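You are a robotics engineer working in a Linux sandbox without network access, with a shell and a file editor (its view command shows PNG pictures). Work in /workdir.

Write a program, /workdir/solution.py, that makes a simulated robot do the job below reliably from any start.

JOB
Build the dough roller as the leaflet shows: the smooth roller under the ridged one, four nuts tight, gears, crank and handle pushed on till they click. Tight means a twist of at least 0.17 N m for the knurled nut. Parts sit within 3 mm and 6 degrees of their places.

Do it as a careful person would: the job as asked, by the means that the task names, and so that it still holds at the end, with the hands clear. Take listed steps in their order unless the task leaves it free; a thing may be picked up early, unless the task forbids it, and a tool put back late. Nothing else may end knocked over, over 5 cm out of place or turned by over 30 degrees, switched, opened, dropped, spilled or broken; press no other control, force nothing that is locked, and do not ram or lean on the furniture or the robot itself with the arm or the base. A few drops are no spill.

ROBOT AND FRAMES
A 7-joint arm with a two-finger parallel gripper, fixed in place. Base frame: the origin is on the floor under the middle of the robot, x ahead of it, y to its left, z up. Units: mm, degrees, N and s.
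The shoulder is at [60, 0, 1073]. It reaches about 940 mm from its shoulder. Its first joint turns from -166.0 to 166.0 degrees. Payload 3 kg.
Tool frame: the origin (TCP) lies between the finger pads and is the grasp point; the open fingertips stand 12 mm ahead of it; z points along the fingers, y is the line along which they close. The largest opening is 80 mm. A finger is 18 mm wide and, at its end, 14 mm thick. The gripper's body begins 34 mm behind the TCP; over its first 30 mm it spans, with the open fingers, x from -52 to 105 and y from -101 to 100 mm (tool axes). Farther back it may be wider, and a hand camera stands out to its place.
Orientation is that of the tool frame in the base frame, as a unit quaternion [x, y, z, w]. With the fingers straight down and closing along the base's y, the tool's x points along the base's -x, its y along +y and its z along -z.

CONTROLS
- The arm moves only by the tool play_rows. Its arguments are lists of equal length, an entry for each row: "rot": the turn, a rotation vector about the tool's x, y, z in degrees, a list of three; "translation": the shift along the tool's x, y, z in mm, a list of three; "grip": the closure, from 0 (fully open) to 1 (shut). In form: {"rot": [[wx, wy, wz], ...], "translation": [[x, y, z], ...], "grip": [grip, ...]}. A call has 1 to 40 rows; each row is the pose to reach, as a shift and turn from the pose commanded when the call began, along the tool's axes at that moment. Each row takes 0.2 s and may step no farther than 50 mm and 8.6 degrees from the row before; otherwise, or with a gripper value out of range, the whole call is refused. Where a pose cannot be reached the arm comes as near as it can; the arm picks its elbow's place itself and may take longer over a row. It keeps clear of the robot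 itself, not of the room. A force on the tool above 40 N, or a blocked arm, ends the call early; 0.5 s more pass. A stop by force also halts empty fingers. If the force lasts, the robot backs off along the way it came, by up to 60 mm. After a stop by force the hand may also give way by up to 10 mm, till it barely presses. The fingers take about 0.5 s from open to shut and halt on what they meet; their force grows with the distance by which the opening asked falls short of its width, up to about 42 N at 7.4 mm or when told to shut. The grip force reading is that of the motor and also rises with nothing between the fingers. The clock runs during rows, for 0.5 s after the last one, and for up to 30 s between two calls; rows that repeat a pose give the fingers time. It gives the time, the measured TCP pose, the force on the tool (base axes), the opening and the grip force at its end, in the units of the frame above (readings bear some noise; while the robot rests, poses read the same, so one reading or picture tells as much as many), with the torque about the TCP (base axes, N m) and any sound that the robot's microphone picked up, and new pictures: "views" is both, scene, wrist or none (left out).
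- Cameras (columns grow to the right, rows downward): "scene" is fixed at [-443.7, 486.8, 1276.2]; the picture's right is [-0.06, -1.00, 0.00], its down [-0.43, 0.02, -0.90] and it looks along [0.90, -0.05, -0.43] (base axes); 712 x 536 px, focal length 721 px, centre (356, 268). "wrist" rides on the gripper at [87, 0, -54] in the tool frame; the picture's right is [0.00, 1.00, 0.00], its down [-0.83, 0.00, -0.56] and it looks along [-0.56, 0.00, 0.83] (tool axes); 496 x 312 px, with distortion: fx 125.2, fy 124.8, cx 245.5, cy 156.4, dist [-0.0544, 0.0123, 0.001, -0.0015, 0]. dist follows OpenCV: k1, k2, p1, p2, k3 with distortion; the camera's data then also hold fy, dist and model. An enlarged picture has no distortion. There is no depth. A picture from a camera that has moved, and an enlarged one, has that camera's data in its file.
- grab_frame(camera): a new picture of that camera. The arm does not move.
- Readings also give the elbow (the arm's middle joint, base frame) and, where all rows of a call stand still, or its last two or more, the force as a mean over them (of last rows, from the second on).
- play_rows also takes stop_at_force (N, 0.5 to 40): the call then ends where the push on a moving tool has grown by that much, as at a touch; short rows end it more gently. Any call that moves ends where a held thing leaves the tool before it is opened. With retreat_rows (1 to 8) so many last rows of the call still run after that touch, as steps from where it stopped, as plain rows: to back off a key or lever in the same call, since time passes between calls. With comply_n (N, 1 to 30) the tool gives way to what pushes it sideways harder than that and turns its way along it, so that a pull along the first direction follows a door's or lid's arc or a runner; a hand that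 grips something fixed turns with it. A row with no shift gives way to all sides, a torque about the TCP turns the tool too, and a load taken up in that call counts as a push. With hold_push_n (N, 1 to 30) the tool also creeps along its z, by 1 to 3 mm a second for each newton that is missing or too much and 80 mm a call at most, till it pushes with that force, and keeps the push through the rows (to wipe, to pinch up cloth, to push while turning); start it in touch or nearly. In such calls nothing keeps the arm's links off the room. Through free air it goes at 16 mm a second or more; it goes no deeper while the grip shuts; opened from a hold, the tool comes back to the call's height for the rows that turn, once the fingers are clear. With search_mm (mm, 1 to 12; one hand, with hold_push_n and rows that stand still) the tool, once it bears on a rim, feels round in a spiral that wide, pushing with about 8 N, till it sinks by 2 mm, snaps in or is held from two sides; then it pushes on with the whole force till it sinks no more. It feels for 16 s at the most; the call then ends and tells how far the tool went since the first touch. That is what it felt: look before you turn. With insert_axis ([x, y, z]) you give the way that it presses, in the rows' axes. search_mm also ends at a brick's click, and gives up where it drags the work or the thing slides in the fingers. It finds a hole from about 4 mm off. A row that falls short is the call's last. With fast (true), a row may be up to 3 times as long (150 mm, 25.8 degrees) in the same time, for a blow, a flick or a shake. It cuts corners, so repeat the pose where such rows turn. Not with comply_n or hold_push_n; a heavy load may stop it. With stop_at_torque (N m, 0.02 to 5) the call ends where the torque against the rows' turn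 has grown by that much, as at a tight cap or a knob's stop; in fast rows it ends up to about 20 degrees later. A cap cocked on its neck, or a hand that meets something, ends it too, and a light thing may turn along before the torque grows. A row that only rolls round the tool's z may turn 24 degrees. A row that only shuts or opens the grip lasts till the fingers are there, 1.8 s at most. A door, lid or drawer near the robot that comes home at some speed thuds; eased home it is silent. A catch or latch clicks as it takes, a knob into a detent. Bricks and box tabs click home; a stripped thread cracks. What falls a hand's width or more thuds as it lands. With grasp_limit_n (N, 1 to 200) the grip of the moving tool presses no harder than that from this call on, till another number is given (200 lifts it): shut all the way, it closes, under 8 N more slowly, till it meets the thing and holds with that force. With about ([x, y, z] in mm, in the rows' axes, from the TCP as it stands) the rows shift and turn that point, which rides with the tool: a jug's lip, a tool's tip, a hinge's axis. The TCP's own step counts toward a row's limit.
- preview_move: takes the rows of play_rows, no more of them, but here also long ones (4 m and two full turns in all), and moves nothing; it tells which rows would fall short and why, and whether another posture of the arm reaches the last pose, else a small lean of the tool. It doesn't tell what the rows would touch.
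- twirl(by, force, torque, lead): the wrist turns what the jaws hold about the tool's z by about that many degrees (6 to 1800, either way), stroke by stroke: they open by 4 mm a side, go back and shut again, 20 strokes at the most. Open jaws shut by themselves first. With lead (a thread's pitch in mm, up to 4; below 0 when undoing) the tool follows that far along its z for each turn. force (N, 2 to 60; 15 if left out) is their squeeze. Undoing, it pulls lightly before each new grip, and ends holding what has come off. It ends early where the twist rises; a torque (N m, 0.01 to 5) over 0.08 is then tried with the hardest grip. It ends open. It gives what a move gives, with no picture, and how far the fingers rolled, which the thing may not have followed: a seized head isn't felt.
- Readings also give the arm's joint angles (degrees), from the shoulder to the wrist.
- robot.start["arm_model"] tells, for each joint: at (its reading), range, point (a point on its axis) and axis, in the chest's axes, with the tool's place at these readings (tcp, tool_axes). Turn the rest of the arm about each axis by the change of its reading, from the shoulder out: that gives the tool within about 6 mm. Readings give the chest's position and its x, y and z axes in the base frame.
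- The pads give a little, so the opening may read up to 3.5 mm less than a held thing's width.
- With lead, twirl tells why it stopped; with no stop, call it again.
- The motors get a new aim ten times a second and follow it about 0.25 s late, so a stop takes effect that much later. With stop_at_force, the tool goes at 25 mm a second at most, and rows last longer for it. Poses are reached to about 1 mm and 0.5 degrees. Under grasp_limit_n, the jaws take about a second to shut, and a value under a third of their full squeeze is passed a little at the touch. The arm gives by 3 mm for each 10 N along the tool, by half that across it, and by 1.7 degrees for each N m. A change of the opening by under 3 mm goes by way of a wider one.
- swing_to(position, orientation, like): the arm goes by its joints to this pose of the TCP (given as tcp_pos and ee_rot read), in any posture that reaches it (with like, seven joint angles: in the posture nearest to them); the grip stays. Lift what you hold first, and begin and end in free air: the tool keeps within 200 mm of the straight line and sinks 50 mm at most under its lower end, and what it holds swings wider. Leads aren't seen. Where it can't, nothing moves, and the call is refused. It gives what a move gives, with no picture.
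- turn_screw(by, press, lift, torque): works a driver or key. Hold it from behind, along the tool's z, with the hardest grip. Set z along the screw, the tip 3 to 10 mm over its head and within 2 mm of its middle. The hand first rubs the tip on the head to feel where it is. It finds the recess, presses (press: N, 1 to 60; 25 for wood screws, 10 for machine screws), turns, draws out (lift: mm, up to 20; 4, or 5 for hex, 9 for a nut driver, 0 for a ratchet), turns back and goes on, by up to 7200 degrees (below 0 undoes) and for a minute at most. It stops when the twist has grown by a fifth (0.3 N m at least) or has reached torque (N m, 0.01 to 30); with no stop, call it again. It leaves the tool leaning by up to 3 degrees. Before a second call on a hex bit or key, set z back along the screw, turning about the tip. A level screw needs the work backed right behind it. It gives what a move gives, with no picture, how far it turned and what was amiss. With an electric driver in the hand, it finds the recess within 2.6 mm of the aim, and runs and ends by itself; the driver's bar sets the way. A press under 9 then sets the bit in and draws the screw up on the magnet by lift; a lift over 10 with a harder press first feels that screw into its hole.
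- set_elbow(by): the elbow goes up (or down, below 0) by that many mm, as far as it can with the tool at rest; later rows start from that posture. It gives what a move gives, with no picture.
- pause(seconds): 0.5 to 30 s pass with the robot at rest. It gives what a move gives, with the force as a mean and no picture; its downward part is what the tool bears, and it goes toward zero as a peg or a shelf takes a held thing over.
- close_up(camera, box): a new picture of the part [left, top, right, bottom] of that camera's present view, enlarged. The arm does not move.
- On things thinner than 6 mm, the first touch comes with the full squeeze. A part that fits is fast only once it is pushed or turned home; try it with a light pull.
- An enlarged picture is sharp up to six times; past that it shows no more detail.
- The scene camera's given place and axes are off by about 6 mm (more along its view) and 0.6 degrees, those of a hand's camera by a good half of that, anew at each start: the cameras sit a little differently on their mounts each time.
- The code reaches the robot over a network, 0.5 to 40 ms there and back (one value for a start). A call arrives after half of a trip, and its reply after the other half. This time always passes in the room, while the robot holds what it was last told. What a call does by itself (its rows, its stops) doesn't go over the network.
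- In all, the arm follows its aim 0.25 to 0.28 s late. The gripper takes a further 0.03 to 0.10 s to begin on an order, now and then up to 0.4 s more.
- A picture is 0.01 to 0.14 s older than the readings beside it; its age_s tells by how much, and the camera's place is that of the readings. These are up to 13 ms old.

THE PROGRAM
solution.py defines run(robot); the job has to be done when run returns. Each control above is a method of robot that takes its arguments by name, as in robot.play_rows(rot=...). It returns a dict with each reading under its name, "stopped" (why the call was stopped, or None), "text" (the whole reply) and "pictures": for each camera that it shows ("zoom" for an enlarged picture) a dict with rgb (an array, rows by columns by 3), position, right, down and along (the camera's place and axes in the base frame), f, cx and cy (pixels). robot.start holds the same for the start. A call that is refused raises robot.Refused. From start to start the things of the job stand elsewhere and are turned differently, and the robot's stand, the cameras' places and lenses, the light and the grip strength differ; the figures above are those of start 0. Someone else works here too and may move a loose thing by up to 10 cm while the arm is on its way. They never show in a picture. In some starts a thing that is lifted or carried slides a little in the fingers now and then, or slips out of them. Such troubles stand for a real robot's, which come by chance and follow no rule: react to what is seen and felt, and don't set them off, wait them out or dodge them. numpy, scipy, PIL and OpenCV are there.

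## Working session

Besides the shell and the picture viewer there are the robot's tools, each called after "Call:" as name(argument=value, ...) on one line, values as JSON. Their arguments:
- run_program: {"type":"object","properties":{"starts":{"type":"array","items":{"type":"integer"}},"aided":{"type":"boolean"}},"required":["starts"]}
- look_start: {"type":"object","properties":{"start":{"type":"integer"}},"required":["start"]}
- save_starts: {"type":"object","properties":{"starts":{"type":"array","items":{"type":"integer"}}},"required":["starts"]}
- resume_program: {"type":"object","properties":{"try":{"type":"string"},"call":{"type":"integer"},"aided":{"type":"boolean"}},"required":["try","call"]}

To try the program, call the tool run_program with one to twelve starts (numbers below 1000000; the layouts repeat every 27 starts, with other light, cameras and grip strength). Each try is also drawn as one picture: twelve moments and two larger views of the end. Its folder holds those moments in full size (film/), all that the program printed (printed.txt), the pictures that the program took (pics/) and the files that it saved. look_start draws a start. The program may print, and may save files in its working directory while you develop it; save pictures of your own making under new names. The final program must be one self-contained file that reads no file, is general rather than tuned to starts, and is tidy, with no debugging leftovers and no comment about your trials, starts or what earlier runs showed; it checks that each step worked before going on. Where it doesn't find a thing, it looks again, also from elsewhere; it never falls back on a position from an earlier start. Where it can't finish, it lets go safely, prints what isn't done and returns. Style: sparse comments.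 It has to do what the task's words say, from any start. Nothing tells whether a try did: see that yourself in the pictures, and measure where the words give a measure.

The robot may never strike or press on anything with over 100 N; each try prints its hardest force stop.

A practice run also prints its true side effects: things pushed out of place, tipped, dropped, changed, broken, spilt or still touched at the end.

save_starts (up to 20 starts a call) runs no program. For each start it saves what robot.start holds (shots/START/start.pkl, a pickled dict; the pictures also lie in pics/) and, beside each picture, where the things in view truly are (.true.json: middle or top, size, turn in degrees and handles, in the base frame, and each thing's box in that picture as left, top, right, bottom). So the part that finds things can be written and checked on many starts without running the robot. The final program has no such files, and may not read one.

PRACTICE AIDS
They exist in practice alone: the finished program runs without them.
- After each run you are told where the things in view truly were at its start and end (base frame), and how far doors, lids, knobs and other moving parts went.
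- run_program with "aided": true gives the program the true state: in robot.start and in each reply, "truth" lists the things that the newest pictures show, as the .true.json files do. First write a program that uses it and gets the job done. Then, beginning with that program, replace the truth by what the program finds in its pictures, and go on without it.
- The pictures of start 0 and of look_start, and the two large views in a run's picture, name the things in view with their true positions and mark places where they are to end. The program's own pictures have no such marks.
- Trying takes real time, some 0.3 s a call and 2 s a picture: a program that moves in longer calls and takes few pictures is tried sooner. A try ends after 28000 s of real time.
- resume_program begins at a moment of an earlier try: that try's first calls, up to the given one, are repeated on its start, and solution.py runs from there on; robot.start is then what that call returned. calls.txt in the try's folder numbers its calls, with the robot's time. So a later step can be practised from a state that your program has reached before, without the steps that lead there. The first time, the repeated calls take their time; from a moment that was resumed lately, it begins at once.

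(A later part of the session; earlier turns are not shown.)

```bash
cd /workdir/dev; cat src/j_job.py
```

```text
# ---------------------------------------------------------------- looking, carrying and picking

STATIONS = [(390, 90), (130, 90), (-130, 90), (-390, 90)]
MORE_STATIONS = [(-400, 0), (-250, 180), (250, 0), (400, 180)]
OVER_LOOSE = 88.0


def grid(xs, ys):
    spots = np.array([(x, y, 0.0) for x in np.arange(*xs, 7) for y in np.arange(*ys, 7)])
    return spots[~EASEL.holds(spots + Z, -5)]


def centred(G):
    """The pads centre a nut that is held along its axis."""
    axis = np.sign(G[2, 2]) * Z
    if angle(G[:3, 2], axis) < 4 and norm(G[:2, 3]) < 3.5:
        return pose(G[2, 3] * Z, align(G[:3, 2], axis) @ G[:3, :3])
    return G


def alike(A, B):
    return norm(A[:3, 3] - B[:3, 3]) < 3 and norm(rotvec(inv(A) @ B)) < 3


class Handler:
    """Finds, picks up, carries and sets down parts. G is the tool's pose in the frame of the held part."""

    def __init__(self, robot):
        self.arm, self.world = Arm(robot), World()
        self.planner = Planner(self.arm, self.world)
        self.held, self.G, self.span = None, None, 0.0
        self.last_seen = {}

    def take_stock(self, wanted=KINDS, thorough=False):
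        spots, views = grid((TABLE_TOP[0, 0], TABLE_TOP[1, 0]), (TABLE_TOP[0, 1], 270)), []
        for stations in (STATIONS, MORE_STATIONS):
            self.go(self.arm.over(self.arm.T, 300))
            views += survey(self.arm, stations)
            keep('survey', dict(views=views, frame=inv(self.arm.to_frame)))  # dev
            update(self.world, views, spots, thorough=thorough)
            if not any(self.world.missing(kind) for kind in wanted):
                return
        if not thorough:
            update(self.world, views, spots, thorough=True)

    def vantages(self, place):
        """Takes the hand over a place, facing three ways in turn."""
        self.arm.aim_opening(80)
        outward = heading(place - self.arm.kinematics.shoulder)
        for spin in (outward, outward + 90, outward - 90):
            self.go(self.arm.within_reach(pose(place * [1, 0.7, 0] + turn(Z, spin) @ [-50, 0, 260], tool_axes(spin))))
            yield turn(Z, spin)

    def look_round(self, place, kind=None):
        """Looks over the things near a place, from further sides while one of this kind is missing."""
        place = np.array([*place[:2], 0.0])
        spots, views = grid(place[0] + np.array([-170, 170]), place[1] + np.array([-170, 170])), []
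        heights = (0, -10) + (PLATE, 92, GUARD_TOP) * (norm(place - self.world.base[:3, 3]) < 200)
        for R in self.vantages(place):
            views += [self.arm.picture([place + R @ [ahead + 110 * a, 170 * b, 20] for a, b in SIGNS]) for ahead in (-70, 70)]
            keep('round%d' % _state['calls'], dict(views=views, place=place))  # dev
            update(self.world, views, spots, heights, True)
            if not kind or not self.world.missing(kind):
                return

    def examine(self, thing):
        """Finds from three sides how a part lies, tilted or not; false if it is not there."""
        world, kind, place, views, close = self.world, thing.kind, thing.middle, [], []
        for R in self.vantages(place):
            views.append(self.arm.picture([place + R @ [100 * a, 160 * b, 0] for a, b in SIGNS]))
            close.append(self.photograph(around(kind.shape, thing.T, 30), thing))
        keep('exam%d' % _state['calls'], dict(views=views, close=close, T=thing.T, kind=kind.name, bodies=[(name_of(s), T) for s, T in world.bodies(thing)]))  # dev
        world.things.remove(thing)
        tilts = [(up, (kind.paint.mean(0) - kind.shape.corners).dot(up).max(), 360) for up in sphere(60)]
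        spots, heights = grid(*place[:2, None] + [-42, 43]), {-10, 0, round(thing.corners[:, 2].min(), -1)}
        fits = [f for rests in (kind.rests, tilts) for f in locate(views, kind, spots, rests, heights, world, close)[:1]]
        fit = max(fits, key=lambda f: f.share + 0.06 * (f is fits[0]), default=None)
        note('examined', kind.name, [f.share for f in fits], fit and fit.T[:3, 3] - thing.T[:3, 3], fit and fit.T[2, :3])  # dev
        if not fit or fit.share < kind.sharp - 0.15:
            world.phantoms.append(thing)
            return False
        show(close[0], kind.shape, fit.T)  # dev
        world.things.append(thing)
        world.place(thing, fit.T, fit.surety)
        thing.examined = True
        return True

    def find(self, kind):
        """Looks for a lost part: round the place where it last was, then everywhere."""
        world, place, known = self.world, self.last_seen.pop(kind, None), self.world.loose(kind)
        for near in [True, True] * (place is not None) + [False, False] * (not known):
            if near:
                self.look_round(place, kind)
            else:
                self.take_stock([kind], True)
            if any([self.examine(t) for t in world.loose(kind) if t not in known]):
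                return
        world.phantoms = []
        if not world.loose(kind):
            raise Trouble('the %s was not found' % kind.name)

    def lose(self, thing, place, why):
        self.world.things.remove(thing)
        self.last_seen[thing.kind] = place
        raise Trouble('the %s %s' % (thing.kind.name, why))

    def photograph(self, points, *subjects):
        """A picture round these points, which knows what may hide the subjects."""
        view = self.arm.picture(points)
        view.blockers += [(shape, T, -0.5) for shape, T in self.world.bodies(self.held, *subjects)]
        if self.held and self.held not in subjects:
            view.blockers.append((self.held.shape, self.arm.T @ inv(self.G), 1.0))
        return view

    def measure(self, thing):
        view = self.photograph(around(thing.shape, thing.T, 15), thing)
        fit = refine([view], thing.kind, thing.T, (4, 3, 2, 1.5, 1, 0.7), 25)
        fit.paint = colour_score([view], thing.kind.colour, apply(fit.T, thing.kind.paint)[None])[0]
        note('look', thing.kind.name, fit.share, fit.paint, 'moved', fit.T[:3, 3] - thing.T[:3, 3], rotvec(fit.T @ inv(thing.T)))  # dev
        show(view, thing.shape, fit.T)  # dev
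        return view, fit

    def look_at(self, thing):
        view, fit = self.measure(thing)
        if fit.share < (0.45 if thing.examined else thing.kind.sharp) or fit.paint < 0.5 and fit.share < 0.8:
            self.lose(thing, thing.middle, 'is not where it was')
        self.world.place(thing, *right_way_round([view], thing.kind, fit.T, thing.surety))
        self.world.note_cradle(thing)

    def slipped(self):
        return self.arm.width < self.span - 4

    def check_hold(self):
        if self.held and self.slipped():
            thing, self.held = self.held, None
            self.arm.grip(min(self.span + 6, 80))
            self.lose(thing, self.arm.T[:3, 3], 'slipped out')

    def measure_hold(self):
        """Measures how the held part lies in the fingers; false if the picture does not tell."""
        self.check_hold()
        thing, arm = self.held, self.arm
        T = arm.T @ inv(self.G)
        view = self.photograph(around(thing.shape, T, 12), thing)
        fit = fit_pose([view], thing.shape, T, (2, 0.7, 2, 1, 3, 1), arm.T, reaches=(3, 2, 1.5, 1, 0.7, 0.5), tries=12, good=0.8)
        if fit.share < thing.kind.sharp:
            wide = fit_pose([view], thing.shape, T, (6, 1, 6, 3, 12, 3), arm.T, reaches=(5, 3, 2, 1.5, 1, 0.7, 0.5), tries=30, good=0.8)
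            fit = wide if wide.share > fit.share + 0.1 else fit
        note('hold', thing.kind.name, fit.share, fit.x, fit.sigma)  # dev
        show(view, thing.shape, fit.T)  # dev
        if fit.share > 0.4 and thing.kind is HANDLE:
            fit.T, thing.surety = right_way_round([view], HANDLE, fit.T, thing.surety)
        if fit.share > 0.4:
            self.G = centred(inv(fit.T) @ arm.T) if thing.kind is NUT else inv(fit.T) @ arm.T
        return fit.share > 0.4

    def go(self, T):
        """Takes the hand to T by the lowest clear way."""
        arm = self.arm
        points = self.world.points(self.held)
        far = norm((T[:3, 3] - arm.T[:3, 3])[:2]) > 60

        def room(poses):
            poses = np.array(poses)
            lo, hi = jaw_boxes(0, max(arm.width, 80 * (1 - arm.closure)))
            least = hand_room(points, poses, 0, max(arm.width, 80 * (1 - arm.closure)))
            lowest = box_corners(poses, lo.repeat(len(poses), 0), hi.repeat(len(poses), 0))[..., 2].min(1)
            if self.held:
                carried = poses @ inv(self.G)
                lowest = np.minimum(lowest, (self.held.shape.corners @ carried[:, 2, :3].T).min(0) + carried[:, 2, 3])
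                least = np.minimum(least, load_room(points, carried, self.held.shape))
            return np.minimum(least, lowest + 22 - OVER_LOOSE * far)

        need = 22.0 if far else min(22.0, *(room([arm.T, T]) - 1))
        for height in np.arange(min(arm.T[2, 3], T[2, 3]), 440, 20):
            rows = [raised(arm.T, height)] + arm.arc(raised(arm.T, height), raised(T, height))
            rows += [between(A, B, 2)[0] for A, B in zip(rows, rows[1:])]
            if room(rows).min() >= need and arm_room(points, arm.kinematics.solve(rows)[2]).min() > 0:
                break
        arrived = arm.travel(T, height)
        note('go', T[:3, 3], 'height', height, 'off', arm.off(T), np.round(arm.q), arm.stopped)  # dev
        self.check_hold()
        if not arrived:
            raise Trouble('the arm did not get where it should')

    def pick(self, thing, choice):
        arm = self.arm
        arm.aim_opening(choice.opening)
        thing.untouched = thing.examined = False
        above = choice.above(45)
        if arm.off(above)[0] > 35 or arm.off(above)[1] > 6:
            self.go(above)
        free = arm.play(line(arm.T, above, 5) + line(above, choice.above(30), 8))
        free = free and arm.move(choice.tool, 5, stop_at_force=7)
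        if free and arm.off(choice.tool)[0] > 1.3:
            arm.move(choice.tool)
        note('at grasp', arm.T[:3, 3] - choice.tool[:3, 3], arm.force, arm.stopped)  # dev
        if arm.off(choice.tool)[0] < 3:
            G = inv(choice.T) @ arm.T
            arm.grip(0)
            note('gripped', arm.width, choice.width, arm.force)  # dev
            if abs(arm.width - choice.width + 0.7) < 3.5:
                self.held, self.span, self.G = thing, arm.width, G @ pose((0, (inv(G) @ choice.G)[1, 3], 0))
                on_base = norm((thing.middle - self.world.base[:3, 3])[:2]) < 110
                arm.shift(max(45, (ROD_TOP + 15 - thing.corners[:, 2].min()) * on_base) * Z, 10)
                return self.check_hold()
            arm.grip(choice.opening)
        thing.failed.append(choice.tool)
        arm.shift(50 * between_fingers(Z, arm.T), 10)
        self.look_round(thing.middle)
        raise Trouble('the fingers did not get hold of the ' + thing.kind.name)

    def set_down(self, choice=None):
        """Lowers the held part till it rests, and lets go; the place is chosen anew if the hold does not suit it."""
        arm, thing, planner = self.arm, self.held, self.planner
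        for _ in range(3):
            if not choice or not alike(choice.G, self.G):
                choice = (choice and planner.as_held(thing, Seat([choice.T], Z, 27), self.G, self.span)
                          or planner.down_as_held(thing, self.G, self.span) or planner.down_anyhow(thing, self.G, self.span))
            self.go(shifted(choice.T @ self.G, 45 * Z))
            self.measure_hold()
            if alike(choice.G, self.G):
                break
        goal = choice.T @ self.G
        arm.play(line(arm.T, shifted(goal, 35 * Z), 5) + line(shifted(goal, 35 * Z), shifted(goal, -5 * Z), 5), stop_at_force=6)
        self.check_hold()
        note('set down', thing.kind.name, arm.T[:3, 3] - goal[:3, 3], arm.force, desc(choice))  # dev
        if arm.T[2, 3] > goal[2, 3] + 6:
            self.world.unknown.append(pose((*choice.T[:2, 3], 0)))
            arm.shift(50 * Z, 10)
            raise Trouble('something lies where the %s was to be set down' % thing.kind.name)
        settled = at_rest(thing.kind, choice.T, choice.T[:3, 3] + 100 * Z)
        thing.put(min(settled, key=lambda T: norm(T - choice.T), default=choice.T))
        thing.failed, self.held = [], None
        arm.grip(choice.opening)
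        arm.shift(60 * Z, 12)

    def stroke(self, thing, spot, way):
        """Presses the shut fingertips on this spot of a part and draws them along; false if they do not get onto it."""
        arm, points = self.arm, self.world.points(thing)
        outward = unit(np.cross(spot - arm.kinematics.shoulder, Z))
        for lean, spin in itertools.product((0 * Z, 20 * unit(np.cross(Z, way)), 25 * outward, 40 * outward), (90, -90, 0, 180)):
            R = tool_axes(heading(way) + spin, lean)
            tips = np.array([(9 * a, 14 * b, 12) for a, b in SIGNS]) @ R.T
            tool = pose(spot - tips[tips[:, 2] < tips[:, 2].min() + 1].mean(0), R)
            path = np.array([tool, shifted(tool, way), shifted(tool, 40 * Z)])
            _, slack, forearm = arm.kinematics.solve(path)
            if hand_room(points, path, 0, 0).min() > 1.5 and slack.min() > 2 and arm_room(points, forearm).min() > 0:
                note('  stroke', thing.kind.name, spot, way, lean, spin)  # dev
                arm.aim_opening(0)
                self.go(shifted(tool, 25 * Z))
                met = not arm.play(line(arm.T, shifted(tool, 6 * Z), 5) + line(shifted(tool, 6 * Z), shifted(tool, -4 * Z), 1), stop_at_force=3)
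                note('  on it', arm.T[:3, 3] - tool[:3, 3], arm.force, tail(arm))  # dev
                if met:
                    arm.shift(way, 2, stop_at_force=18, hold_push_n=7, insert_axis=(-Z @ R).tolist())
                    note('  stroked', arm.T[:3, 3] - tool[:3, 3], arm.force, tail(arm))  # dev
                arm.shift(60 * Z, 15)
                arm.grip(45)
                return met
        return False

    def pull_clear(self, thing):
        """Draws a part toward the open and into reach; one on the table only along the board's edge."""
        skin, others = apply(thing.T, thing.shape.skin), cKDTree(self.world.points(thing))
        beside = off_board(thing.middle)

        def merit(d):
            edge = 30 - 5 * abs(off_board(thing.middle + d) - beside) if beside > 0 else 15 - off_board(skin + d).max()
            far = max(norm((thing.middle + d - self.arm.kinematics.shoulder)[:2]) - 740, 0)
            return min(others.query(skin + d)[0].min(), edge, 45) - far

        way = max((50 * turn(Z, a) @ X for a in range(0, 360, 30)), key=lambda d: merit(d / 4) + merit(d / 2) + merit(d))
        if not self.stroke(thing, skin[skin[:, 2] > skin[:, 2].max() - 1.5].mean(0), way):
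            self.lose(thing, thing.middle, 'cannot be grasped as it lies')
        thing.put(shifted(thing.T, 0.6 * way))
        thing.untouched = False

    def approach(self, plan):
        self.arm.aim_opening(plan.pick.opening)
        self.go(plan.pick.above(65))
        self.look_at(plan.thing)

    def carry_out(self, plan):
        self.pick(plan.thing, plan.pick)
        self.measure_hold()
        if not plan.final:
            self.set_down(plan.place)

    def clear_site(self, steps):
        for thing, fits in self.planner.hemmed_in(steps):
            plan = self.planner.staged(thing, fits, away=True)
            note('hemmed', thing.kind.name, thing.T[:3, 3], bool(plan))  # dev
            if plan:
                thing.free = True
                self.approach(plan)
                plan = self.planner.renewed(plan) or self.planner.staged(thing, fits, away=True)
            if plan:
                self.carry_out(plan)

    def fetch(self, kind, seat):
        """Ends with a part of this kind in hand, held so that it can go to the seat."""
        planner, fits, seen = self.planner, None, None
        for _ in range(14):
            if not self.world.loose(kind) or kind in self.last_seen:
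                self.find(kind)
            things = self.world.loose(kind)
            fits = fits or planner.fits(things[0], seat)
            plan = seen and (seen.thing.kind is kind and planner.direct(seen.thing, fits) or planner.renewed(seen)) or planner.plan(things, fits)
            if not plan:
                if things[0].examined:
                    self.pull_clear(things[0])
                if not self.examine(things[0]):
                    self.last_seen[kind] = things[0].middle
                seen = None
                continue
            note('plan', plan.thing.kind.name, plan.final, plan.pick.width, plan.pick.G[:3, 3], desc(plan.pick), desc(plan.place))  # dev
            if not seen or seen.thing is not plan.thing or self.arm.off(plan.pick.above(65))[0] > 40:
                self.approach(plan)
                seen = plan
                continue
            self.carry_out(plan)
            if plan.final:
                return
            seen = None
        raise Trouble('no grasp of the %s suits its place' % kind.name)
```

```bash
cd /workdir/dev; cat src/e_search.py; cat x_weak.py
```

```text
# ---------------------------------------------------------------- finding things


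def colours(view):
    """Masks of the kit's colours, taken against the colour of the board."""
    if not hasattr(view, 'masks'):
        rgb = cv2.GaussianBlur(view.rgb.astype(np.float32), (0, 0), 0.7)
        few = rgb[::3, ::3].reshape(-1, 3)
        top, low = few.max(1), few.min(1)
        pale = (top - low < 0.35 * top) & (top < 250) & (top > 0.5 * np.percentile(top, 90))
        white = np.median(few[pale], axis=0) if pale.mean() > 0.03 else np.full(3, 180.0)
        if view.cast is not None:
            white = view.cast * white.mean()
        glare, bright = rgb.max(2) > 247, rgb.max(2) > 230
        rgb = (rgb / white).astype(np.float32)
        hue, sat, value = cv2.split(cv2.cvtColor(rgb, cv2.COLOR_RGB2HSV))
        hue = np.where(hue > 300, hue - 360, hue)
        pale = (sat < 0.3) & (value > 0.25) | glare & (sat < 0.4)
        yellow = (hue > 34) & (hue < 80) & (sat > 0.33)
        view.masks = {
            'green': (hue > 95) & (hue < 176) & (sat > 0.17),
            'yellow': yellow,
            'brass': yellow | bright & (value > 1.15) & (hue < 120),
            'red': (hue < 12) & (sat > 0.3),
            'brown': (hue > 9) & (hue < 35) & (sat > 0.22),
            'black': (value < 0.5) & ((sat < 0.35) | (value < 0.15)),
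            'white': pale & (value > 0.55),
            'steel': pale & (glare | (rgb[..., 2] - rgb[..., 0] > 0.03 * value)),
        }
    return view.masks


def silhouette(view, shape, T, scale=1.0):
    mask = np.zeros((int(view.height * scale), int(view.width * scale)), np.uint8)
    for hull in shape.hulls:
        q = apply(view.to_camera @ T, hull)
        if (q[:, 2] > 10).all():
            uv = np.clip(view.pixels(q) * scale, -4000, 4000)
            cv2.fillConvexPoly(mask, cv2.convexHull(np.round(uv * 8).astype(np.int32)), 1, shift=3)
    return mask.astype(bool)


def edge_maps(view, level):
    """For each of eight directions, how near each pixel lies to such an edge; level 0 is the coarser."""
    if not hasattr(view, 'maps'):
        gx, gy = (np.array(cv2.split(cv2.Sobel(view.smooth, cv2.CV_32F, *d, scale=1 / 8))) for d in ((1, 0), (0, 1)))
        xx, xy, yy = (gx * gx).sum(0), (gx * gy).sum(0), (gy * gy).sum(0)
        size, normal = np.sqrt(xx + yy), 0.5 * np.arctan2(2 * xy, xx - yy)
        u, v = np.meshgrid(np.arange(view.width, dtype=np.float32), np.arange(view.height, dtype=np.float32))
        sides = [cv2.remap(size, u + k * np.cos(normal), v + k * np.sin(normal), cv2.INTER_LINEAR) for k in (-1, 1)]
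        strength = np.clip(size - 0.7, 0, None) * (size >= np.maximum(*sides))
        strength = strength / (strength + 1.5)
        cos, sin = np.cos(2 * normal), np.sin(2 * normal)
        view.maps = np.zeros((2, 8, view.height // 2, view.width // 2), np.uint8)
        for k in range(8):
            square = np.square((1 - cos * np.float32(np.cos(k * np.pi / 4)) - sin * np.float32(np.sin(k * np.pi / 4))) / 2)
            layer = (255 * strength * square * square).astype(np.uint8)
            layer = cv2.dilate(layer, np.ones((2, 2), np.uint8), anchor=(0, 0))[::2, ::2][:view.height // 2, :view.width // 2]
            for i, falls in enumerate(((0.92, 0.8, 0.6, 0.35), (0.55, 0.2))):
                view.maps[i, k] = np.max([layer] + [fall * cv2.dilate(layer, cv2.getStructuringElement(cv2.MORPH_ELLIPSE, (2 * r + 3,) * 2))
                                                    for r, fall in enumerate(falls)], axis=0)
    return view.maps[level]


def sphere(count):
    k = np.arange(count) + 0.5
    z = 1 - 2 * k / count
    return np.column_stack([np.sqrt(1 - z * z) * np.cos(2.39996 * k), np.sqrt(1 - z * z) * np.sin(2.39996 * k), z])


SIGHTS = sphere(140)


def template(kind):
    """For each of SIGHTS, rows of an edge point, its direction, a point on the paint and one just beside the part."""
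    if not hasattr(kind, 'template'):
        shape, rows, dice = kind.shape, [], np.random.default_rng(0)
        for sight in SIGHTS:
            eye = shape.middle + 350 * sight
            points, ways, weights = shape.outline(eye)
            normals = np.cross(ways, sight)
            total = np.cumsum(weights * np.linalg.norm(normals, axis=1))
            i = np.searchsorted(total, (np.arange(60) + 0.5) / 60 * total[-1])
            beside = np.vstack([points + 6 * unit(normals), points - 6 * unit(normals)])
            beside = beside[~shape.hides(eye, eye + 2 * (beside - eye), 3.0)]
            rows.append(np.stack([points[i], ways[i], dice.choice(kind.paint, 60), dice.choice(beside, 60)], 1))
        kind.template = np.array(rows, np.float32)
    return kind.template


def in_view(view, points):
    q = apply(view.to_camera, points)
    uv = view.pixels(q)
    seen = view.inside(uv, 1) & (q[..., 2] > 20)
    uv = np.where(seen[..., None], uv + 0.5, 0).astype(int)
    return uv, seen & ~covered(view)[uv[..., 1], uv[..., 0]]


def covered(view):
    """Pixels that show the hand."""
    if not hasattr(view, 'cover'):
        view.cover = np.zeros((view.height, view.width), bool)
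        if view.blockers:
            grid = np.dstack(np.meshgrid(np.arange(2, view.width + 2, 4), np.arange(2, view.height + 2, 4)))
            hidden = view.blocked(view.eye + 400 * view.rays(grid), 1).reshape(grid.shape[:2])
            view.cover = np.kron(hidden, np.ones((4, 4), bool))[:view.height, :view.width]
    return view.cover


def colour_score(views, colour, points):
    """For each set of points, the share that has this colour in the views that show it."""
    hits, looks = np.zeros(len(points)), np.zeros(len(points))
    for view in views:
        uv, seen = in_view(view, points)
        hits += (colours(view)[colour][uv[..., 1], uv[..., 0]] & seen).mean(1)
        looks += seen.mean(1)
    return hits / (looks + 0.1)


def match(views, kind, R, p, level=1, stride=1):
    """For each pose (R, p), how well edges and colour agree with such a part."""
    sums = np.zeros((6, len(p)))
    samples = template(kind)[:, ::stride]
    for view in views:
        maps, mask = edge_maps(view, level), colours(view)[kind.colour]
        shown = np.flatnonzero(in_view(view, p + R @ kind.shape.middle)[1])
        for i in np.array_split(shown, len(shown) // 2000 + 1) if len(shown) else ():
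            turned = (view.to_camera[:3, :3] @ R[i]).astype(np.float32)
            origin = apply(view.to_camera, p[i]).astype(np.float32)[:, None]
            rows = samples[(-(origin @ turned)[:, 0] @ SIGHTS.T).argmax(1)]
            rows = (turned @ rows.reshape(len(i), -1, 3).transpose(0, 2, 1)).reshape(len(i), 3, -1, 4).transpose(1, 3, 0, 2)
            q = rows[:, [0, 2, 3]] + origin.T[:, None, 0, :, None]
            xy = q[:2] / np.maximum(q[2], 1)
            along = rows[:2, 1] - xy[:, 0] * rows[2, 1]
            way = (np.arctan2(along[1], along[0]) * np.float32(8 / np.pi) + 16.5).astype(np.int32) & 7
            u, v = ((xy[k] * np.float32(view.focal[k]) + np.float32(view.centre[k] + 0.5)).astype(np.int32) for k in (0, 1))
            seen = (u > 0) & (u < view.width - 1) & (v > 0) & (v < view.height - 1)
            u, v = u * seen, v * seen
            seen &= ~covered(view)[v, u]
            edges = (maps[way, v[0] >> 1, u[0] >> 1] - np.float32(0.4) * maps[way ^ 4, v[0] >> 1, u[0] >> 1]) / 255
            sums[0, i] += (edges * seen[0]).mean(1)
            sums[1:3, i] += (mask[v[1:], u[1:]] & seen[1:]).mean(2)
            sums[3:, i] += seen.mean(2)
    edges, paint, spill = sums[:3] / (sums[3:] + [[0.4], [0.05], [0.05]])
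    return edges * paint * (1 if kind.colour == 'white' else 1 - 0.7 * spill)


def distinct(score, R, p, count, apart):
    """The best poses that differ from each other."""
    order, chosen = np.argsort(-score)[:40 * count], []
    while len(order) and len(chosen) < count:
        i = order[0]
        chosen.append(i)
        order = order[(np.linalg.norm(p[order] - p[i], axis=1) > apart) | (np.abs(R[order] - R[i]).max((1, 2)) > 0.4)]
    return R[chosen], p[chosen]


def polish(views, kind, R, p, level, steps):
    """Random descent from each pose."""
    dice = np.random.default_rng(0)
    for step in steps:
        tries = 24
        x = dice.normal(size=(len(p), tries, 6)) * step * np.array([1, 1, 0.7, *np.array([0.7, 0.7, 1]) / kind.shape.radius])
        x[:, 0] = 0
        x = x.reshape(-1, 6)
        Rs = Rotation.from_rotvec(x[:, 3:]).as_matrix() @ np.repeat(R, tries, 0)
        ps = np.repeat(p, tries, 0) + x[:, :3]
        score = match(views, kind, Rs, ps, level, 2 - level).reshape(-1, tries)
        best = score.argmax(1) + tries * np.arange(len(p))
        R, p = Rs[best], ps[best]
    return score.max(1), R, p


def inside(bodies, points, grow):
    """For each set of points, the largest share that lies within one of the bodies."""
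    return np.max([shape.holds(apply(inv(T), points), grow).mean(-1) for shape, T in bodies] + [np.zeros(points.shape[:-2])], axis=0)


def search(views, kind, spots, rests, heights, bodies=()):
    """Likely poses of a kind that rests in one of these ways, near these spots of its support and outside the bodies."""
    Rs, ps = [], []
    for (up, lift, period), height in itertools.product(rests, heights):
        centres = spots + (lift + height) * Z
        centres = centres[colour_score(views, kind.colour, centres[:, None]) > 0.45]
        centres = centres[inside(bodies, centres[:, None], 3.0) == 0]
        turns = np.array([turn(Z, a) @ align(up, Z) for a in np.linspace(0, period, int(period * kind.shape.radius / 900) + 1, endpoint=False)])
        Rs.append(np.tile(turns, (len(centres), 1, 1)))
        ps.append(np.repeat(centres, len(turns), 0) - Rs[-1] @ kind.paint.mean(0))
    R, p = np.vstack(Rs), np.vstack(ps)
    if not len(p):
        return []
    for stride, count in ((6, 6000), (2, 600)):
        best = np.argsort(-match(views, kind, R, p, 0, stride))[:count]
        R, p = R[best], p[best]
    R, p = distinct(match(views, kind, R, p, 0), R, p, 30, 12)
    for level, steps, count in ((0, (3, 3, 2), 16), (1, (2, 2, 1.5, 1), 10)):
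        score, R, p = polish(views, kind, R, p, level, steps)
        R, p = distinct(score - (inside(bodies, kind.paint @ R.transpose(0, 2, 1) + p[:, None], 1.0) > 0.15), R, p, count, 8)
    return [pose(a, b) for a, b in zip(p, R)]


def green_blobs(view):
    green = cv2.morphologyEx(colours(view)['green'].astype(np.uint8), cv2.MORPH_CLOSE, np.ones((3, 3), np.uint8))
    green = cv2.morphologyEx(green, cv2.MORPH_OPEN, np.ones((3, 3), np.uint8))
    count, labels, stats, centres = cv2.connectedComponentsWithStats(green)
    order = 1 + np.argsort(-stats[1:, cv2.CC_STAT_AREA])[:8]
    return [(labels == i, view.rays(centres[i])[0]) for i in order if stats[i, cv2.CC_STAT_AREA] > 150]


def find_base(views, shoulder):
    """Rough poses of the green base, likeliest first, from its outline in two pictures."""
    plate = Shape().box((-100, -75, 0), (100, 75, PLATE), edges=False).done()
    found = []
    for pair in itertools.product(*map(green_blobs, views)):
        off_ray = [np.eye(3) - np.outer(ray, ray) for _, ray in pair]
        middle = np.linalg.solve(sum(off_ray), sum(P @ v.eye for P, v in zip(off_ray, views)))
        if max(norm(P @ (middle - v.eye)) for P, v in zip(off_ray, views)) > 45 or norm(middle - shoulder) > 1000:
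            continue

        def overlap(x):
            masks = [silhouette(v, plate, pose(x[:3], turn(Z, x[3]))) for v in views]
            return np.mean([(mask & blob).sum() / (mask | blob).sum() for mask, (blob, _) in zip(masks, pair)])

        x = max((np.array([*(middle - 10 * Z), yaw]) for yaw in range(0, 180, 10)), key=overlap)
        score = overlap(x)
        for step in (8, 8, 4, 4, 2) if score > 0.3 else ():
            for d in np.vstack([np.eye(4), -np.eye(4)]):
                trial = overlap(x + step * d)
                if trial > score:
                    x, score = x + step * d, trial
        facing = turn(Z, x[3]) @ Y @ (x[:3] - shoulder) > 0
        found.append((score, pose(x[:3], turn(Z, x[3] + (0 if facing else 180)))))
    return sorted(found, key=lambda f: -f[0])
CONFIG = {33: 0, 1: 0, 7: 0, 3: 0}


def nut_yaw(arm):
    r = arm.robot.grab_frame(camera='wrist')
    nuts = [t for t in r.get('truth') or [] if 'nut' in t['name'] and norm(np.array(t['centre']) - arm.reply['tcp_pos']) < 35]
    return nuts[0]['yaw'] if nuts else None


def reading(arm, reads=4):
    ms, fs = [], []
    first = arm.reply['moment'][2], np.round(arm.force @ arm.T[:3, :3], 1)
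    for _ in range(reads):
        arm.take(arm.robot.pause(seconds=0.5))
        ms.append(arm.reply['moment'][2])
    return 'q7 %.1f m0 %+.2f m %+.2f w %.1f g %.0f f0 %s f %s %s' % (arm.q[6], first[0], np.mean(ms), arm.width, arm.reply['grip_force'], first[1], np.round(arm.force @ arm.T[:3, :3], 1), arm.heard)


def rewind(arm, q7, home):
    arm.grip(36)
    arm.roll(q7 - arm.q[6])
    arm.move(pose(home, tool_axes(spin_of(arm.T))))


def quick(arm, degrees, step, **o):
    n = int(np.ceil(abs(degrees) / step))
    rot = [[0, 0, degrees * (k + 1) / n] for k in range(n)]
    rot += rot[-1:]
    t = arm.time
    try:
        arm.take(arm.robot.play_rows(rot=rot, translation=[[0, 0, 0]] * len(rot), grip=[arm.closure] * len(rot), **o))
    except arm.robot.Refused as e:
        note('refused', e)
    return 'dt %.1f %s' % (arm.time - t, tail(arm)[:80])


def only_true_nut(stack):
    DEV['skip'] = [i for i in range(19) if i != 11 and not (stack and i in (2, 3, 5, 6, 8, 9, 10))]
    stock, known = Handler.take_stock, []
    picture = Arm.picture

    def pic(self, *a, **k):
        v = picture(self, *a, **k)
        known.extend(t['centre'] for t in _state['truth'] if 'nut' in t['name'])
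        return v
    Arm.picture = pic

    def take_stock(self, *a):
        stock(self, *a)
        pts = apply(self.arm.to_frame, known)
        nuts = sorted(self.world.loose(NUT), key=lambda t: np.linalg.norm(pts - t.middle, axis=1).min())
        note('true nuts', np.unique(np.round(pts), axis=0), nuts[0].middle)
        for t in nuts[1:]:
            t.built = True
    Handler.take_stock = take_stock
    World.fixed = lambda self: [t for t in self.built() if t.kind is not NUT]


def curve(arm, n=8, step=5.6):
    ms, ws, fs = [], [], []
    for _ in range(n):
        arm.roll(step, 3)
        r = [arm.reply['moment'][2]] + [arm.robot.pause(seconds=0.5)['moment'][2] for _ in range(2)]
        ms.append(r), ws.append(arm.width), fs.append(arm.force @ arm.T[:3, :3])
    ms = np.array(ms)
    return 'mean %.2f sd %.2f f %s w %.1f-%.1f m %s' % (ms.mean(), ms.std(1).mean(), np.round(np.mean(fs, 0), 1), min(ws), max(ws), np.round(100 * ms.mean(1)).astype(int))


def experiment(b, nut):
    arm = b.arm
    y0 = nut_yaw(arm)
    note('X engaged', y0)

    def left():
        y = nut_yaw(arm)
        return 'LEFT %s' % (y is not None and y0 is not None and wrap(y - y0))

    for _ in range(4):
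        arm.take(arm.robot.twirl(by=1800, lead=PITCH, torque=TIGHT))
        note('X twirl', tail(arm), left())
        arm.aim_opening(34)
        twisted, rise = 'torque asked' in arm.text, b.nut_rise(nut)
        arm.shift((nut.middle[2] + rise + NUT_HOLD - arm.T[2, 3]) * Z, stop_at_force=6)
        if twisted:
            break
    home = np.array([*nut.middle[:2], arm.T[2, 3]])
    note('X home', arm.T[:3, 3] - nut.middle)
    for d in ((0, 0, 0), (0, 0, 0), (0, 0, 2.5), (0, 0, -3), (0, 0, -6), (2, 0, 0), (-2, 0, 0), (4, 0, 0)):
        rewind(arm, -60, home)
        arm.play([arm.T @ pose(d)])
        arm.grip(0)
        arm.roll(20, 3)
        note('X at', d, curve(arm), left())
    for step in (8, 24, 24):
        rewind(arm, -80, home)
        arm.grip(0)
        note('X roll', step, quick(arm, 168, step), reading(arm, 2), left())
    for force in (15, 28):
        rewind(arm, -60, home)
        arm.shift(18 * Z)
        arm.grip(9)
        arm.shift(-12 * Z, 1.5, stop_at_force=4)
        z = arm.T[2, 3]
        arm.play([arm.T] * 8, hold_push_n=force)
        note('X top', force, z, arm.T[2, 3], quick(arm, 60, 6, hold_push_n=force), reading(arm), left())
        arm.shift(15 * Z)
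    arm.grip(36)
    nut.tight = True
    arm.shift(50 * Z, 15)


def configure(start):
    only_true_nut(CONFIG[start])
    Builder.tighten = experiment
```

```bash
cd /workdir/dev; cat L; W=210 ./L 020_start29 | awk -F'[][ ]' '$2>=735 && $2<=830' | cut -c1-210 | head -80; grep -n "hardest press\|leant" ../runs/020_start29/texts.txt | cut -c1-300
```

```text
#!/bin/bash
# usage: L run [from-pattern]
cat /workdir/runs/$1*/log.txt | sed -E 's/  +/ /g; s/\[ /[/g; s/ \]/]/g; s/stopped in row [0-9]+: the force on the tool changed.*/TOUCH/; s/stopped in row [0-9]+: the force on the tool passed.*/FORCE40/' | cut -c1-${W:-190}
[735 1808 1760] hold gear 0.72 [0.26 -0.21 0.73 0.21 -0.9 -0.26] [0.74 0.26 0.71 0.9 0.82 0.77]
[735 1808 1760] fit c2.1 tilt53 lean(-0.5 +0.6) spin12 z76 op45 sh0 |
[737 1813 1763] go [156.3 -5.76 75.89] height 153.30 off (2.64 0.39) [-10. 32. 18. 121. 72. 46. -24.] None
[738 1813 1763] hold gear 0.74 [-0.15 -0.38 -0.04 0.33 -0.17 -0.37] [0.83 0.25 0.79 0.89 0.76 0.73]
[739 1813 1764] base now 0.74 630 [0.58 -0.9 -0.4 0.23] [0.15 0.18 0.06 0.2]
[741 1817 1765] before [34.19 -0.62 0.05] 0.12 None
[742 1818 1767] at [25.5 0.14 -0.15] 0.36 [-0.64 0.63 -1.4] TOUCH
[743 1820 1770] at [-1.3 0.16 -0.43] 0.41 [1.98 -0.54 -2.15] heard: snap
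[744 1822 1770] released 44.70 [0.05 -0.05 -0.29] 
[746 1830 1772] go [134.28 -1.05 175.5] height 134.53 off (2.03 0.24) [2. 15. 19. 122. -7. 43. -111.] None
[747 1830 1773] base now 0.63 452 [-0.02 0.11 0.01 -0.07] [0.29 0.13 0.29 0.23]
[748 1830 1774] placed gear 0.65 96 0.81 [-0.78 0.16 0.21] [-0. -0.06 -0.15] [94.23 -0.82 71.21]
[748 1830 1774] STEP gear
[748 1830 1777] plan gear True 40.50 [10. 0. 6.] c0.2 tilt15 lean(-0.3 +0.0) spin178 z26 op56 sh0 | c0.2 tilt15 lean(-0.3 +0.0) spin180 z119 op46 sh0 |
[750 1837 1779] go [286.34 16.22 90.99] height 110.99 off (3.23 0.27) [-8. 43. 17. 92. 0. 56. -128.] None
[751 1837 1780] look gear 0.69 0.91 moved [-0.16 0.2 -0.04] [-0.01 -0.01 2.01]
[751 1837 1780] twin gear 0.00 0.00 1.00
[751 1837 1780] plan gear True 40.50 [10. 0. 6.] c0.1 tilt15 lean(-0.3 -0.0) spin-180 z28 op56 sh0 | c0.2 tilt15 lean(-0.3 +0.0) spin180 z119 op46 sh0 |
[754 1844 1782] at grasp [0.37 -0.38 -0.42] [-0.15 -0.11 0.06] None
[755 1845 1783] gripped 39.10 40.50 [0.73 0.08 -0.05]
[757 1847 1785] hold gear 0.72 [0.42 0. 1.1 0.01 0.31 0.05] [0.86 0.24 0.55 0.98 1.5 0.95]
[757 1847 1785] fit c0.2 tilt15 lean(-0.3 +0.0) spin180 z120 op45 sh0 |
[759 1852 1787] go [136.78 -1.11 119.75] height 172.98 off (2.35 0.17) [-5. 25. 23. 117. 6. 47. -123.] None
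[760 1852 1788] hold gear 0.70 [0.49 -0.12 -0.03 0.03 -0.42 -0.01] [0.85 0.22 0.6 0.98 1.79 0.96]
[761 1852 1788] base now 0.69 342 [0.47 0.16 -0.41 -0.08] [0.42 0.17 0.17 0.3]
[763 1855 1790] before [17.1 0.31 -1.41] 0.27 None
[764 1858 1792] at [-1.42 -0.99 0.61] 0.18 [3.32 0.18 -2.4] heard: snap
[765 1859 1793] released 45.30 [0.68 0.03 -0.39] 
[767 1862 1794] go [134.28 -1.05 175.5] height 122.01 off (2.00 0.34) [1. 16. 19. 122. -7. 43. -110.] None
[768 1862 1794] base now 0.63 537 [-0.01 0.26 -0.01 -0.09] [0.29 0.13 0.29 0.25]
[769 1862 1795] placed gear 0.72 102 0.91 [-1.04 -0.49 0.33] [-0. -0.2 -0.07] [93.97 -1.47 113.33]
[769 1862 1795] STEP roller crank
[769 1862 1797] plan roller crank True 64.00 [21. -21. 8.] c2.5 tilt30 lean(-0.5 -0.0) spin-180 z27 op79 sh0 | c1.3 tilt33 lean(-0.5 +0.2) spin-176 z73 op70 sh0 |
[771 1868 1798] go [356.37 -11.09 92.2] height 112.20 off (0.63 0.33) [-14. 58. 18. 64. 5. 82. -138.] None
[772 1868 1798] look roller crank 0.92 0.30 moved [1.12 0.43 -0.24] [0.03 0.02 -0.07]
[772 1868 1798] twin roller crank 0.00 0.00 1.00
[772 1868 1799] plan roller crank True 64.00 [21. -21. 8.] c2.6 tilt30 lean(-0.5 -0.0) spin-180 z27 op79 sh0 | c1.3 tilt33 lean(-0.5 +0.2) spin-176 z73 op70 sh0 |
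[774 1873 1800] at grasp [-0.23 0.27 -0.12] [-0.15 0.28 0.27] None
[775 1874 1801] gripped 63.30 64.00 [0.1 -1.6 0.27]
[777 1876 1803] hold roller crank 0.79 [-0.05 0.1 -0.08 0.11 1.09 -0.34] [0.52 0.2 0.38 0.53 0.58 0.73]
[777 1876 1803] fit c1.2 tilt34 lean(-0.5 +0.2) spin-176 z73 op69 sh0 |
[779 1881 1805] go [159.22 -23.37 73.1] height 132.71 off (0.64 0.24) [-20. 34. 30. 118. 25. 43. -151.] None
[780 1881 1806] hold roller crank 0.78 [2.25 -0.18 1.28 -2.62 1.95 1.98] [0.52 0.18 0.43 0.58 0.54 0.72]
[781 1881 1807] base now 0.70 236 [0.77 0.29 -0.25 0.] [0.6 0.25 0.17 0.34]
[781 1881 1807] fit c1.4 tilt33 lean(-0.5 +0.1) spin-179 z81 op69 sh0 |
[782 1883 1807] go [158.03 -22.38 81.05] height 72.57 off (1.77 0.14) [-14. 35. 25. 111. 17. 56. -139.] None
[783 1883 1808] hold roller crank 0.81 [0.06 -0.41 -0.12 -0.52 -0.63 0.26] [0.49 0.17 0.41 0.51 0.52 0.68]
[784 1883 1808] base now 0.73 281 [0.89 0.1 -0.27 -0.04] [0.58 0.25 0.17 0.34]
[786 1886 1809] before [21.96 -0.01 0.19] 0.32 None
[787 1888 1811] at [14.18 -0.73 -0.31] 0.27 [0.43 -2.4 0.01] TOUCH
[788 1889 1813] at [-0.03 -1.25 0.2] 0.37 [2.91 -3.99 -0.19] heard: snap
[789 1891 1815] released 69.50 [0.05 -0.05 -0.1] heard: pop
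[791 1895 1816] go [134.28 -1.05 175.5] height 80.37 off (1.87 0.31) [1. 16. 19. 122. -7. 44. -110.] None
[792 1895 1816] base now 0.63 308 [0.03 0.2 0.03 -0.07] [0.35 0.28 0.34 0.29]
[793 1895 1818] crank now 0.33 152 [-0.31 0.02 0.11 -2.76 -0.02 -0.01] [100.7 -1.12 71.02] 87.24
[794 1895 1820] placed roller crank 0.22 176 0.34 [3.26 0.51 -1.58] [-0.33 -0.04 -0.99] [104.28 -0.49 69.42]
[794 1895 1820] TROUBLE the roller crank did not stay in its place
[795 1902 1821] go [102.3 -60.7 260.] height 176.62 off (2.79 0.29) [6. -3. 14. 132. 1. 51. -0.] None
[797 1902 1822] found roller crank 1.07 0.67 [105.68 -60.41 10.94] [-0. 0.09 -1.]
[797 1902 1822] twin roller crank 0.00 0.00 -1.00
[798 1904 1823] go [100.95 -69.61 260.] height 257.72 off (0.24 0.24) [6. -5. 14. 134. 1. 51. -0.] None
[801 1907 1825] go [167.53 -45.8 260.] height 260.00 off (1.06 0.28) [4. 4. 10. 123. -1. 53. -94.] None
[804 1913 1827] go [77.14 -3.03 260.] height 260.00 off (2.29 0.15) [16. 4. 10. 123. -1. 53. 96.] None
[806 1913 1838] examined roller crank () None None
[807 1927 1841] go [102.3 -60.7 260.] height 260.00 off (1.98 0.32) [13. -4. 8. 132. 1. 51. -0.] None
[809 1927 1843] found roller crank 0.75 0.52 [101.28 -82.47 94.96] [1. 0.07 0.04]
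[809 1927 1843] twin roller crank 0.00 0.00 0.04
[810 1929 1843] go [73.58 -88.76 260.] height 259.82 off (1.95 0.25) [13. -10. 8. 139. 2. 50. -0.] None
[813 1933 1845] go [139.44 -63.01 260.] height 259.82 off (2.30 0.32) [14. -1. 2. 129. -0. 52. -94.] None
[816 1939 1847] go [47.84 -22.9 260.] height 259.69 off (2.56 0.40) [18. -1. 10. 129. 1. 52. 96.] None
[818 1939 1857] examined roller crank () None None
[819 1950 1860] go [47.83 -24.43 300.] height 262.04 off (4.41 0.00) [18. -3. 10. 125. 1. 58. 95.] None
796:the forearm leant on something, up to 40 N
813:the forearm leant on something, up to 11 N
```

```bash
cd /workdir/dev; cat src/c_parts.py
```

```text
# ---------------------------------------------------------------- the kit
# The kit's frame: on the board under the middle of the base, x to the crank's side, y away from the label.

PLATE = 16.0
ROD_X, ROD_Y, ROD_TOP = 75.0, 27.0, 155.0
PEG_X, PEG_TOP, RAMP_Y, FEED_Y = 35.0, 24.0, -47.7, 48.7
LOWER, UPPER, CAP_TOP, GUARD_TOP = 71.0, 113.0, 137.0, 141.0
COLLAR, THROW = 89.0, 46.0
SIGNS = list(itertools.product((-1, 1), repeat=2))


def base_shape():
    s = Shape(4).box((-100, -75, 0), (100, 75, PLATE - 2), gap=lambda p: p[2] < PLATE - 3 or min(abs(p[0]) - 95, abs(p[1]) - 70) > 0)
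    for a, b in SIGNS:
        x, y = a * ROD_X, b * ROD_Y
        s.tube((x, y, PLATE), (x, y, ROD_TOP - 1), 3, ends=(False, False), inset=8).ring((x, y, ROD_TOP), Z, 2.0, weight=0.6)
        x, y = a * PEG_X, (RAMP_Y if b < 0 else FEED_Y)
        s.tube((x, y, PLATE), (x, y, PEG_TOP), 3.5, ends=(False, False), weight=0.5, inset=3)
    return s.done()


def block_shape(height, notches):
    h = height / 2 - 0.13
    s = Shape(2.5).box((-7.9, -36.9, -h), (7.9, 36.9, h), gap=lambda p: abs(p[1]) < 6.5 and np.sign(p[2]) in notches)
    for side in (-1, 1):
        for y in (-27.1, 27.1):
            s.ring((0, y, side * height / 2), side * Z, 3.85)
        for end in notches:
            s.ring((side * 8, 0, end * height / 2), side * X, 5.37, arc=-end * Z, weight=1.5)
            s.edge((-8, side * 5.37, end * height / 2), (8, side * 5.37, end * height / 2), end * Z)
    return s.done()


def feed_shape():
    s = Shape().box((-55, -22, -38), (55, 22, 38))
    for x in (-PEG_X, PEG_X):
        s.ring((x, 0, -38), -Z, 4.2)
    return s.done()


def ramp_shape(front=-3.0):
    s = Shape().prism([(-55, -22, -25), (-55, 22, -25), (-55, 22, 25), (-55, -22, front)], X, 110)
    for x in (-PEG_X, PEG_X):
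        s.ring((x, 0, -25), -Z, 4.2)
    return s.done()


def roller_shape(radius, tip):
    s = Shape(2.5).tube((-65, 0, 0), (65, 0, 0), radius)
    s.tube((-85.5, 0, 0), (-65, 0, 0), 5, ends=(False, False)).ring((-85.5, 0, 0), -X, 3.7, rim=True)
    s.tube((65, 0, 0), (85, 0, 0), 5, ends=(False, False)).tube((85, 0, 0), (COLLAR, 0, 0), 8.7)
    return s.tube((COLLAR, 0, 0), (tip, 0, 0), 4, ends=(False, False)).ring((tip, 0, 0), X, 2.7, rim=True).done()


def guard_shape():
    s = Shape().box((-86, -37, 0), (86, 37, 4)).box((-34, -6, 4), (34, 6, 26), gap=lambda p: p[2] < 5)
    for a, b in SIGNS:
        s.ring((a * ROD_X, b * ROD_Y, 4), Z, 3.7)
    return s.done()


def nut_shape():
    s = Shape(2).tube((0, 0, -6.5), (0, 0, 6.5), 11.8, ends=(False, False)).tube((0, 0, -7), (0, 0, 7), 11.5, weight=0, ends=(False, False))
    for side in (-1, 1):
        s.ring(7 * side * Z, side * Z, 11.5, rim=True).ring(7 * side * Z, side * Z, 3.6, weight=1.5)
    return s.done()


def gear_shape():
    s = Shape(2.5).tube((-6, 0, 0), (6, 0, 0), 22.5, weight=0.5)
    return s.ring((-6, 0, 0), -X, 4.25, weight=2).ring((6, 0, 0), X, 4.25, weight=2).done()


def crank_shape():
    s = Shape(2).tube((0, 0, 0), (20.1, 0, 0), 11).ring((0, 0, 0), -X, 5.55)
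    s.box((10.45, -52.65, -5.6), (16.4, -9.5, 5.6), gap=lambda p: p[1] > -11)
    return s.tube((16.4, -THROW, 0), (44.7, -THROW, 0), 2.95, ends=(False, False)).ring((44.7, -THROW, 0), X, 2.5, rim=True).done()


def handle_shape():
    s = Shape(2).tube((-22.7, 0, 0), (22.5, 0, 0), 9.5, ends=(True, False))
    return s.ring((22.2, 0, 0), X, 7.65, rim=True, weight=0.5).ring((-22.7, 0, 0), -X, 3.6).done()


def spins(axis, step):
    return [pose(R=turn(axis, a)) for a in np.arange(0, 360, step)]


def boxes(*corners):
    s = Shape()
    for lo, hi in corners:
        s.box(lo, hi, edges=False)
    return s.done()


class Kind:
    """A sort of part.

    paint: a box inside it that shows its colour. rests: (its up, the paint's height, the period of its turn), the
    usual ones first. pinches: (closing axis, width, grasp points along x, y, z). twin: the axis of a half turn after which it
    looks nearly the same but does not fit. lies: the ways up in which it may be let go.
    """

    def __init__(self, name, count, shape, colour, paint, rests, pinches, symmetry=None, usual=1, twin=(0, 0, 0), cradle=None,
                 heavy=0.3, step=15.0, axis=None, sharp=0.72, lies=()):
        self.name, self.count, self.shape, self.colour = name, count, shape, colour
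        self.rests, self.usual, self.pinches, self.cradle, self.heavy = rests, rests[:usual], pinches, cradle, heavy
        self.step, self.axis, self.sharp, self.lies = step, axis, sharp, list(lies)
        self.symmetry = np.array(symmetry or [np.eye(4)])
        self.twin = pose(R=turn(twin, 180))
        self.paint = np.unique(np.array(list(itertools.product(*np.linspace(*np.array(paint, float), 3).T))), axis=0)


def either(*values):
    return sorted({sign * v for v in values for sign in (-1, 1)})


def block_kind(name, colour, height, notches):
    h = height / 2
    symmetry = [A @ B for A in spins(Z, 180) for B in spins(X, 180)[:len(notches)]]
    pinches = [(X, 16, [0], either(0, 16, 29), either(0, h - 7, h - 1)), (Y, 74, either(0, 5, 9), [0], either(0, h - 8, h - 3, h + 3)),
               (Z, height, either(0, 5, 9), either(0, 27), [0])]
    return Kind(name, 2, block_shape(height, notches), colour, ((-4, -30, 5 - h), (4, 30, h - 5)),
                [(Z, h, 180), (X, 8, 360), (Y, 37, 360), (-Z, h, 180)], pinches, symmetry, 2, Y * (2 - len(notches)))


def roller_kind(name, colour, radius, tip):
    cradle = boxes(*[((x - 4, -9, -22), (x + 4, 9, 2)) for x in (-75, 75)])
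    return Kind(name, 1, roller_shape(radius, tip), colour, ((-55, -8, -8), (55, 8, 8)), [(Z, 21, 360)],
                [(Y, 2 * radius, [0], [0], [0, 3])], spins(X, 15), twin=Z, cradle=cradle, heavy=2, axis=X, sharp=0.55)


RAMP = Kind('outlet ramp', 1, ramp_shape(), 'white', ((-45, -14, -18), (45, 14, -4)),
            [(Z, 14, 360), (-Y, 22, 360), (X, 55, 360), (-X, 55, 360), (unit([0, 28, -44]), 18.5, 360), (Y, 22, 360)],
            [(Y, 44, either(0, 15, 30, 45), [0], [-14, -7, -3, 0])], heavy=0.6)
FEED = Kind('feed block', 1, feed_shape(), 'brown', ((-45, -14, -30), (45, 14, 30)),
            [(Z, 38, 180), (Y, 22, 360), (X, 55, 360), (-Z, 38, 180)],
            [(Y, 44, either(0, 15, 30, 45), [0], either(0, 16, 28)), (Z, 76, either(0, 22, 44), either(0, 12), [0])],
            spins(Z, 180), 2, X, heavy=1)
TALL = block_kind('tall block', 'green', 55, (1,))
MIDDLE = block_kind('middle block', 'yellow', 42, (-1, 1))
CAP = block_kind('cap block', 'red', 24, (-1,))
SMOOTH = roller_kind('smooth roller', 'steel', 20, 118.5)
RIDGED = roller_kind('ridged roller', 'yellow', 19.5, 100.5)
GUARD = Kind('guard plate', 1, guard_shape(), 'black', ((-28, -2, 10), (28, 2, 20)), [(Z, 20, 180)],
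             [(Y, 12, either(0, 12), [0], [20, 23])], spins(Z, 180), cradle=boxes(((-60, -30, -7), (60, 30, -1))), heavy=1)
NUT = Kind('knurled nut', 4, nut_shape(), 'brass', ((-6, -6, -3), (6, 6, 3)), [(Z, 7, 0), (X, 12, 180)],
           [(Y, 24, either(0, 5), [0], either(0, 4, 8, 11))], spins(Z, 15), twin=X, axis=Z, sharp=0.6,
           lies=[turn(X, a) @ Z for a in (0, 39, 111, 180)])
GEAR = Kind('gear', 2, gear_shape(), 'black', ((-2, -11, -11), (2, 11, 11)), [(Z, 20, 180), (X, 6, 0)],
            [(Y, 40.5, either(0, 7, 10, 12), [0], either(0, 3, 6))], [A @ B for A in spins(X, 7.5) for B in spins(Z, 180)], 2, step=7.5, axis=X, sharp=0.55,
            cradle=boxes(((-10, -12, -20), (10, 12, -12)), ((-6, -18, -20), (6, 18, -15))))
CRANK = Kind('roller crank', 1, crank_shape(), 'steel', ((6, -4, -4), (15, 4, 4)), [(Z, 19, 360), (-Z, 13, 360), (X, 10.5, 360)],
             [(Y, 64, [14, 18, 21], [-21], either(0, 4, 8)), (Z, 22, [11, 17], [0, 5], [0]), (X, 7, [13.5], [-27], either(0, 5))]
             + [(turn(X, -5.4 * s) @ Y, 64.3, [18, 21], [-20.5], [8 * s, 10 * s]) for s in (1, -1)],
             usual=2, sharp=0.6, lies=[turn(X, -5.4 * s) @ Z * s for s in (1, -1)],
             cradle=boxes(((3, -13, -19), (6.5, 13, -0.5)), ((10, -48, -19), (17, -36, -8))))
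HANDLE = Kind('crank handle', 1, handle_shape(), 'brown', ((-17, -3, -3), (17, 3, 3)), [(Z, 15, 360), (X, 22.5, 0), (-X, 22.5, 0)],
              [(Y, 19, either(0, 3, 6, 12), [0], either(0, 3, 6))], spins(X, 15), twin=Z, axis=X,
              cradle=boxes(((-19, -12, -15), (-13.5, 12, -1)), ((13.5, -12, -15), (19, 12, -1))))
KINDS = [FEED, RIDGED, SMOOTH, GUARD, TALL, MIDDLE, CAP, GEAR, NUT, HANDLE, RAMP, CRANK]

BASE = base_shape()
CLUTTER = boxes(((-40, -40, 0), (40, 40, 76)))
EASEL = Shape().prism([(8, 124, 0), (8, 262, 265), (8, 310, 0)], X, 432, edges=False).done()
BOARD, TABLE = np.array([[-440.0, -212.0], [442.0, 320.0]]), -12.0
TABLE_TOP = np.array([[-600.0, -250.0], [540.0, 340.0]])
```

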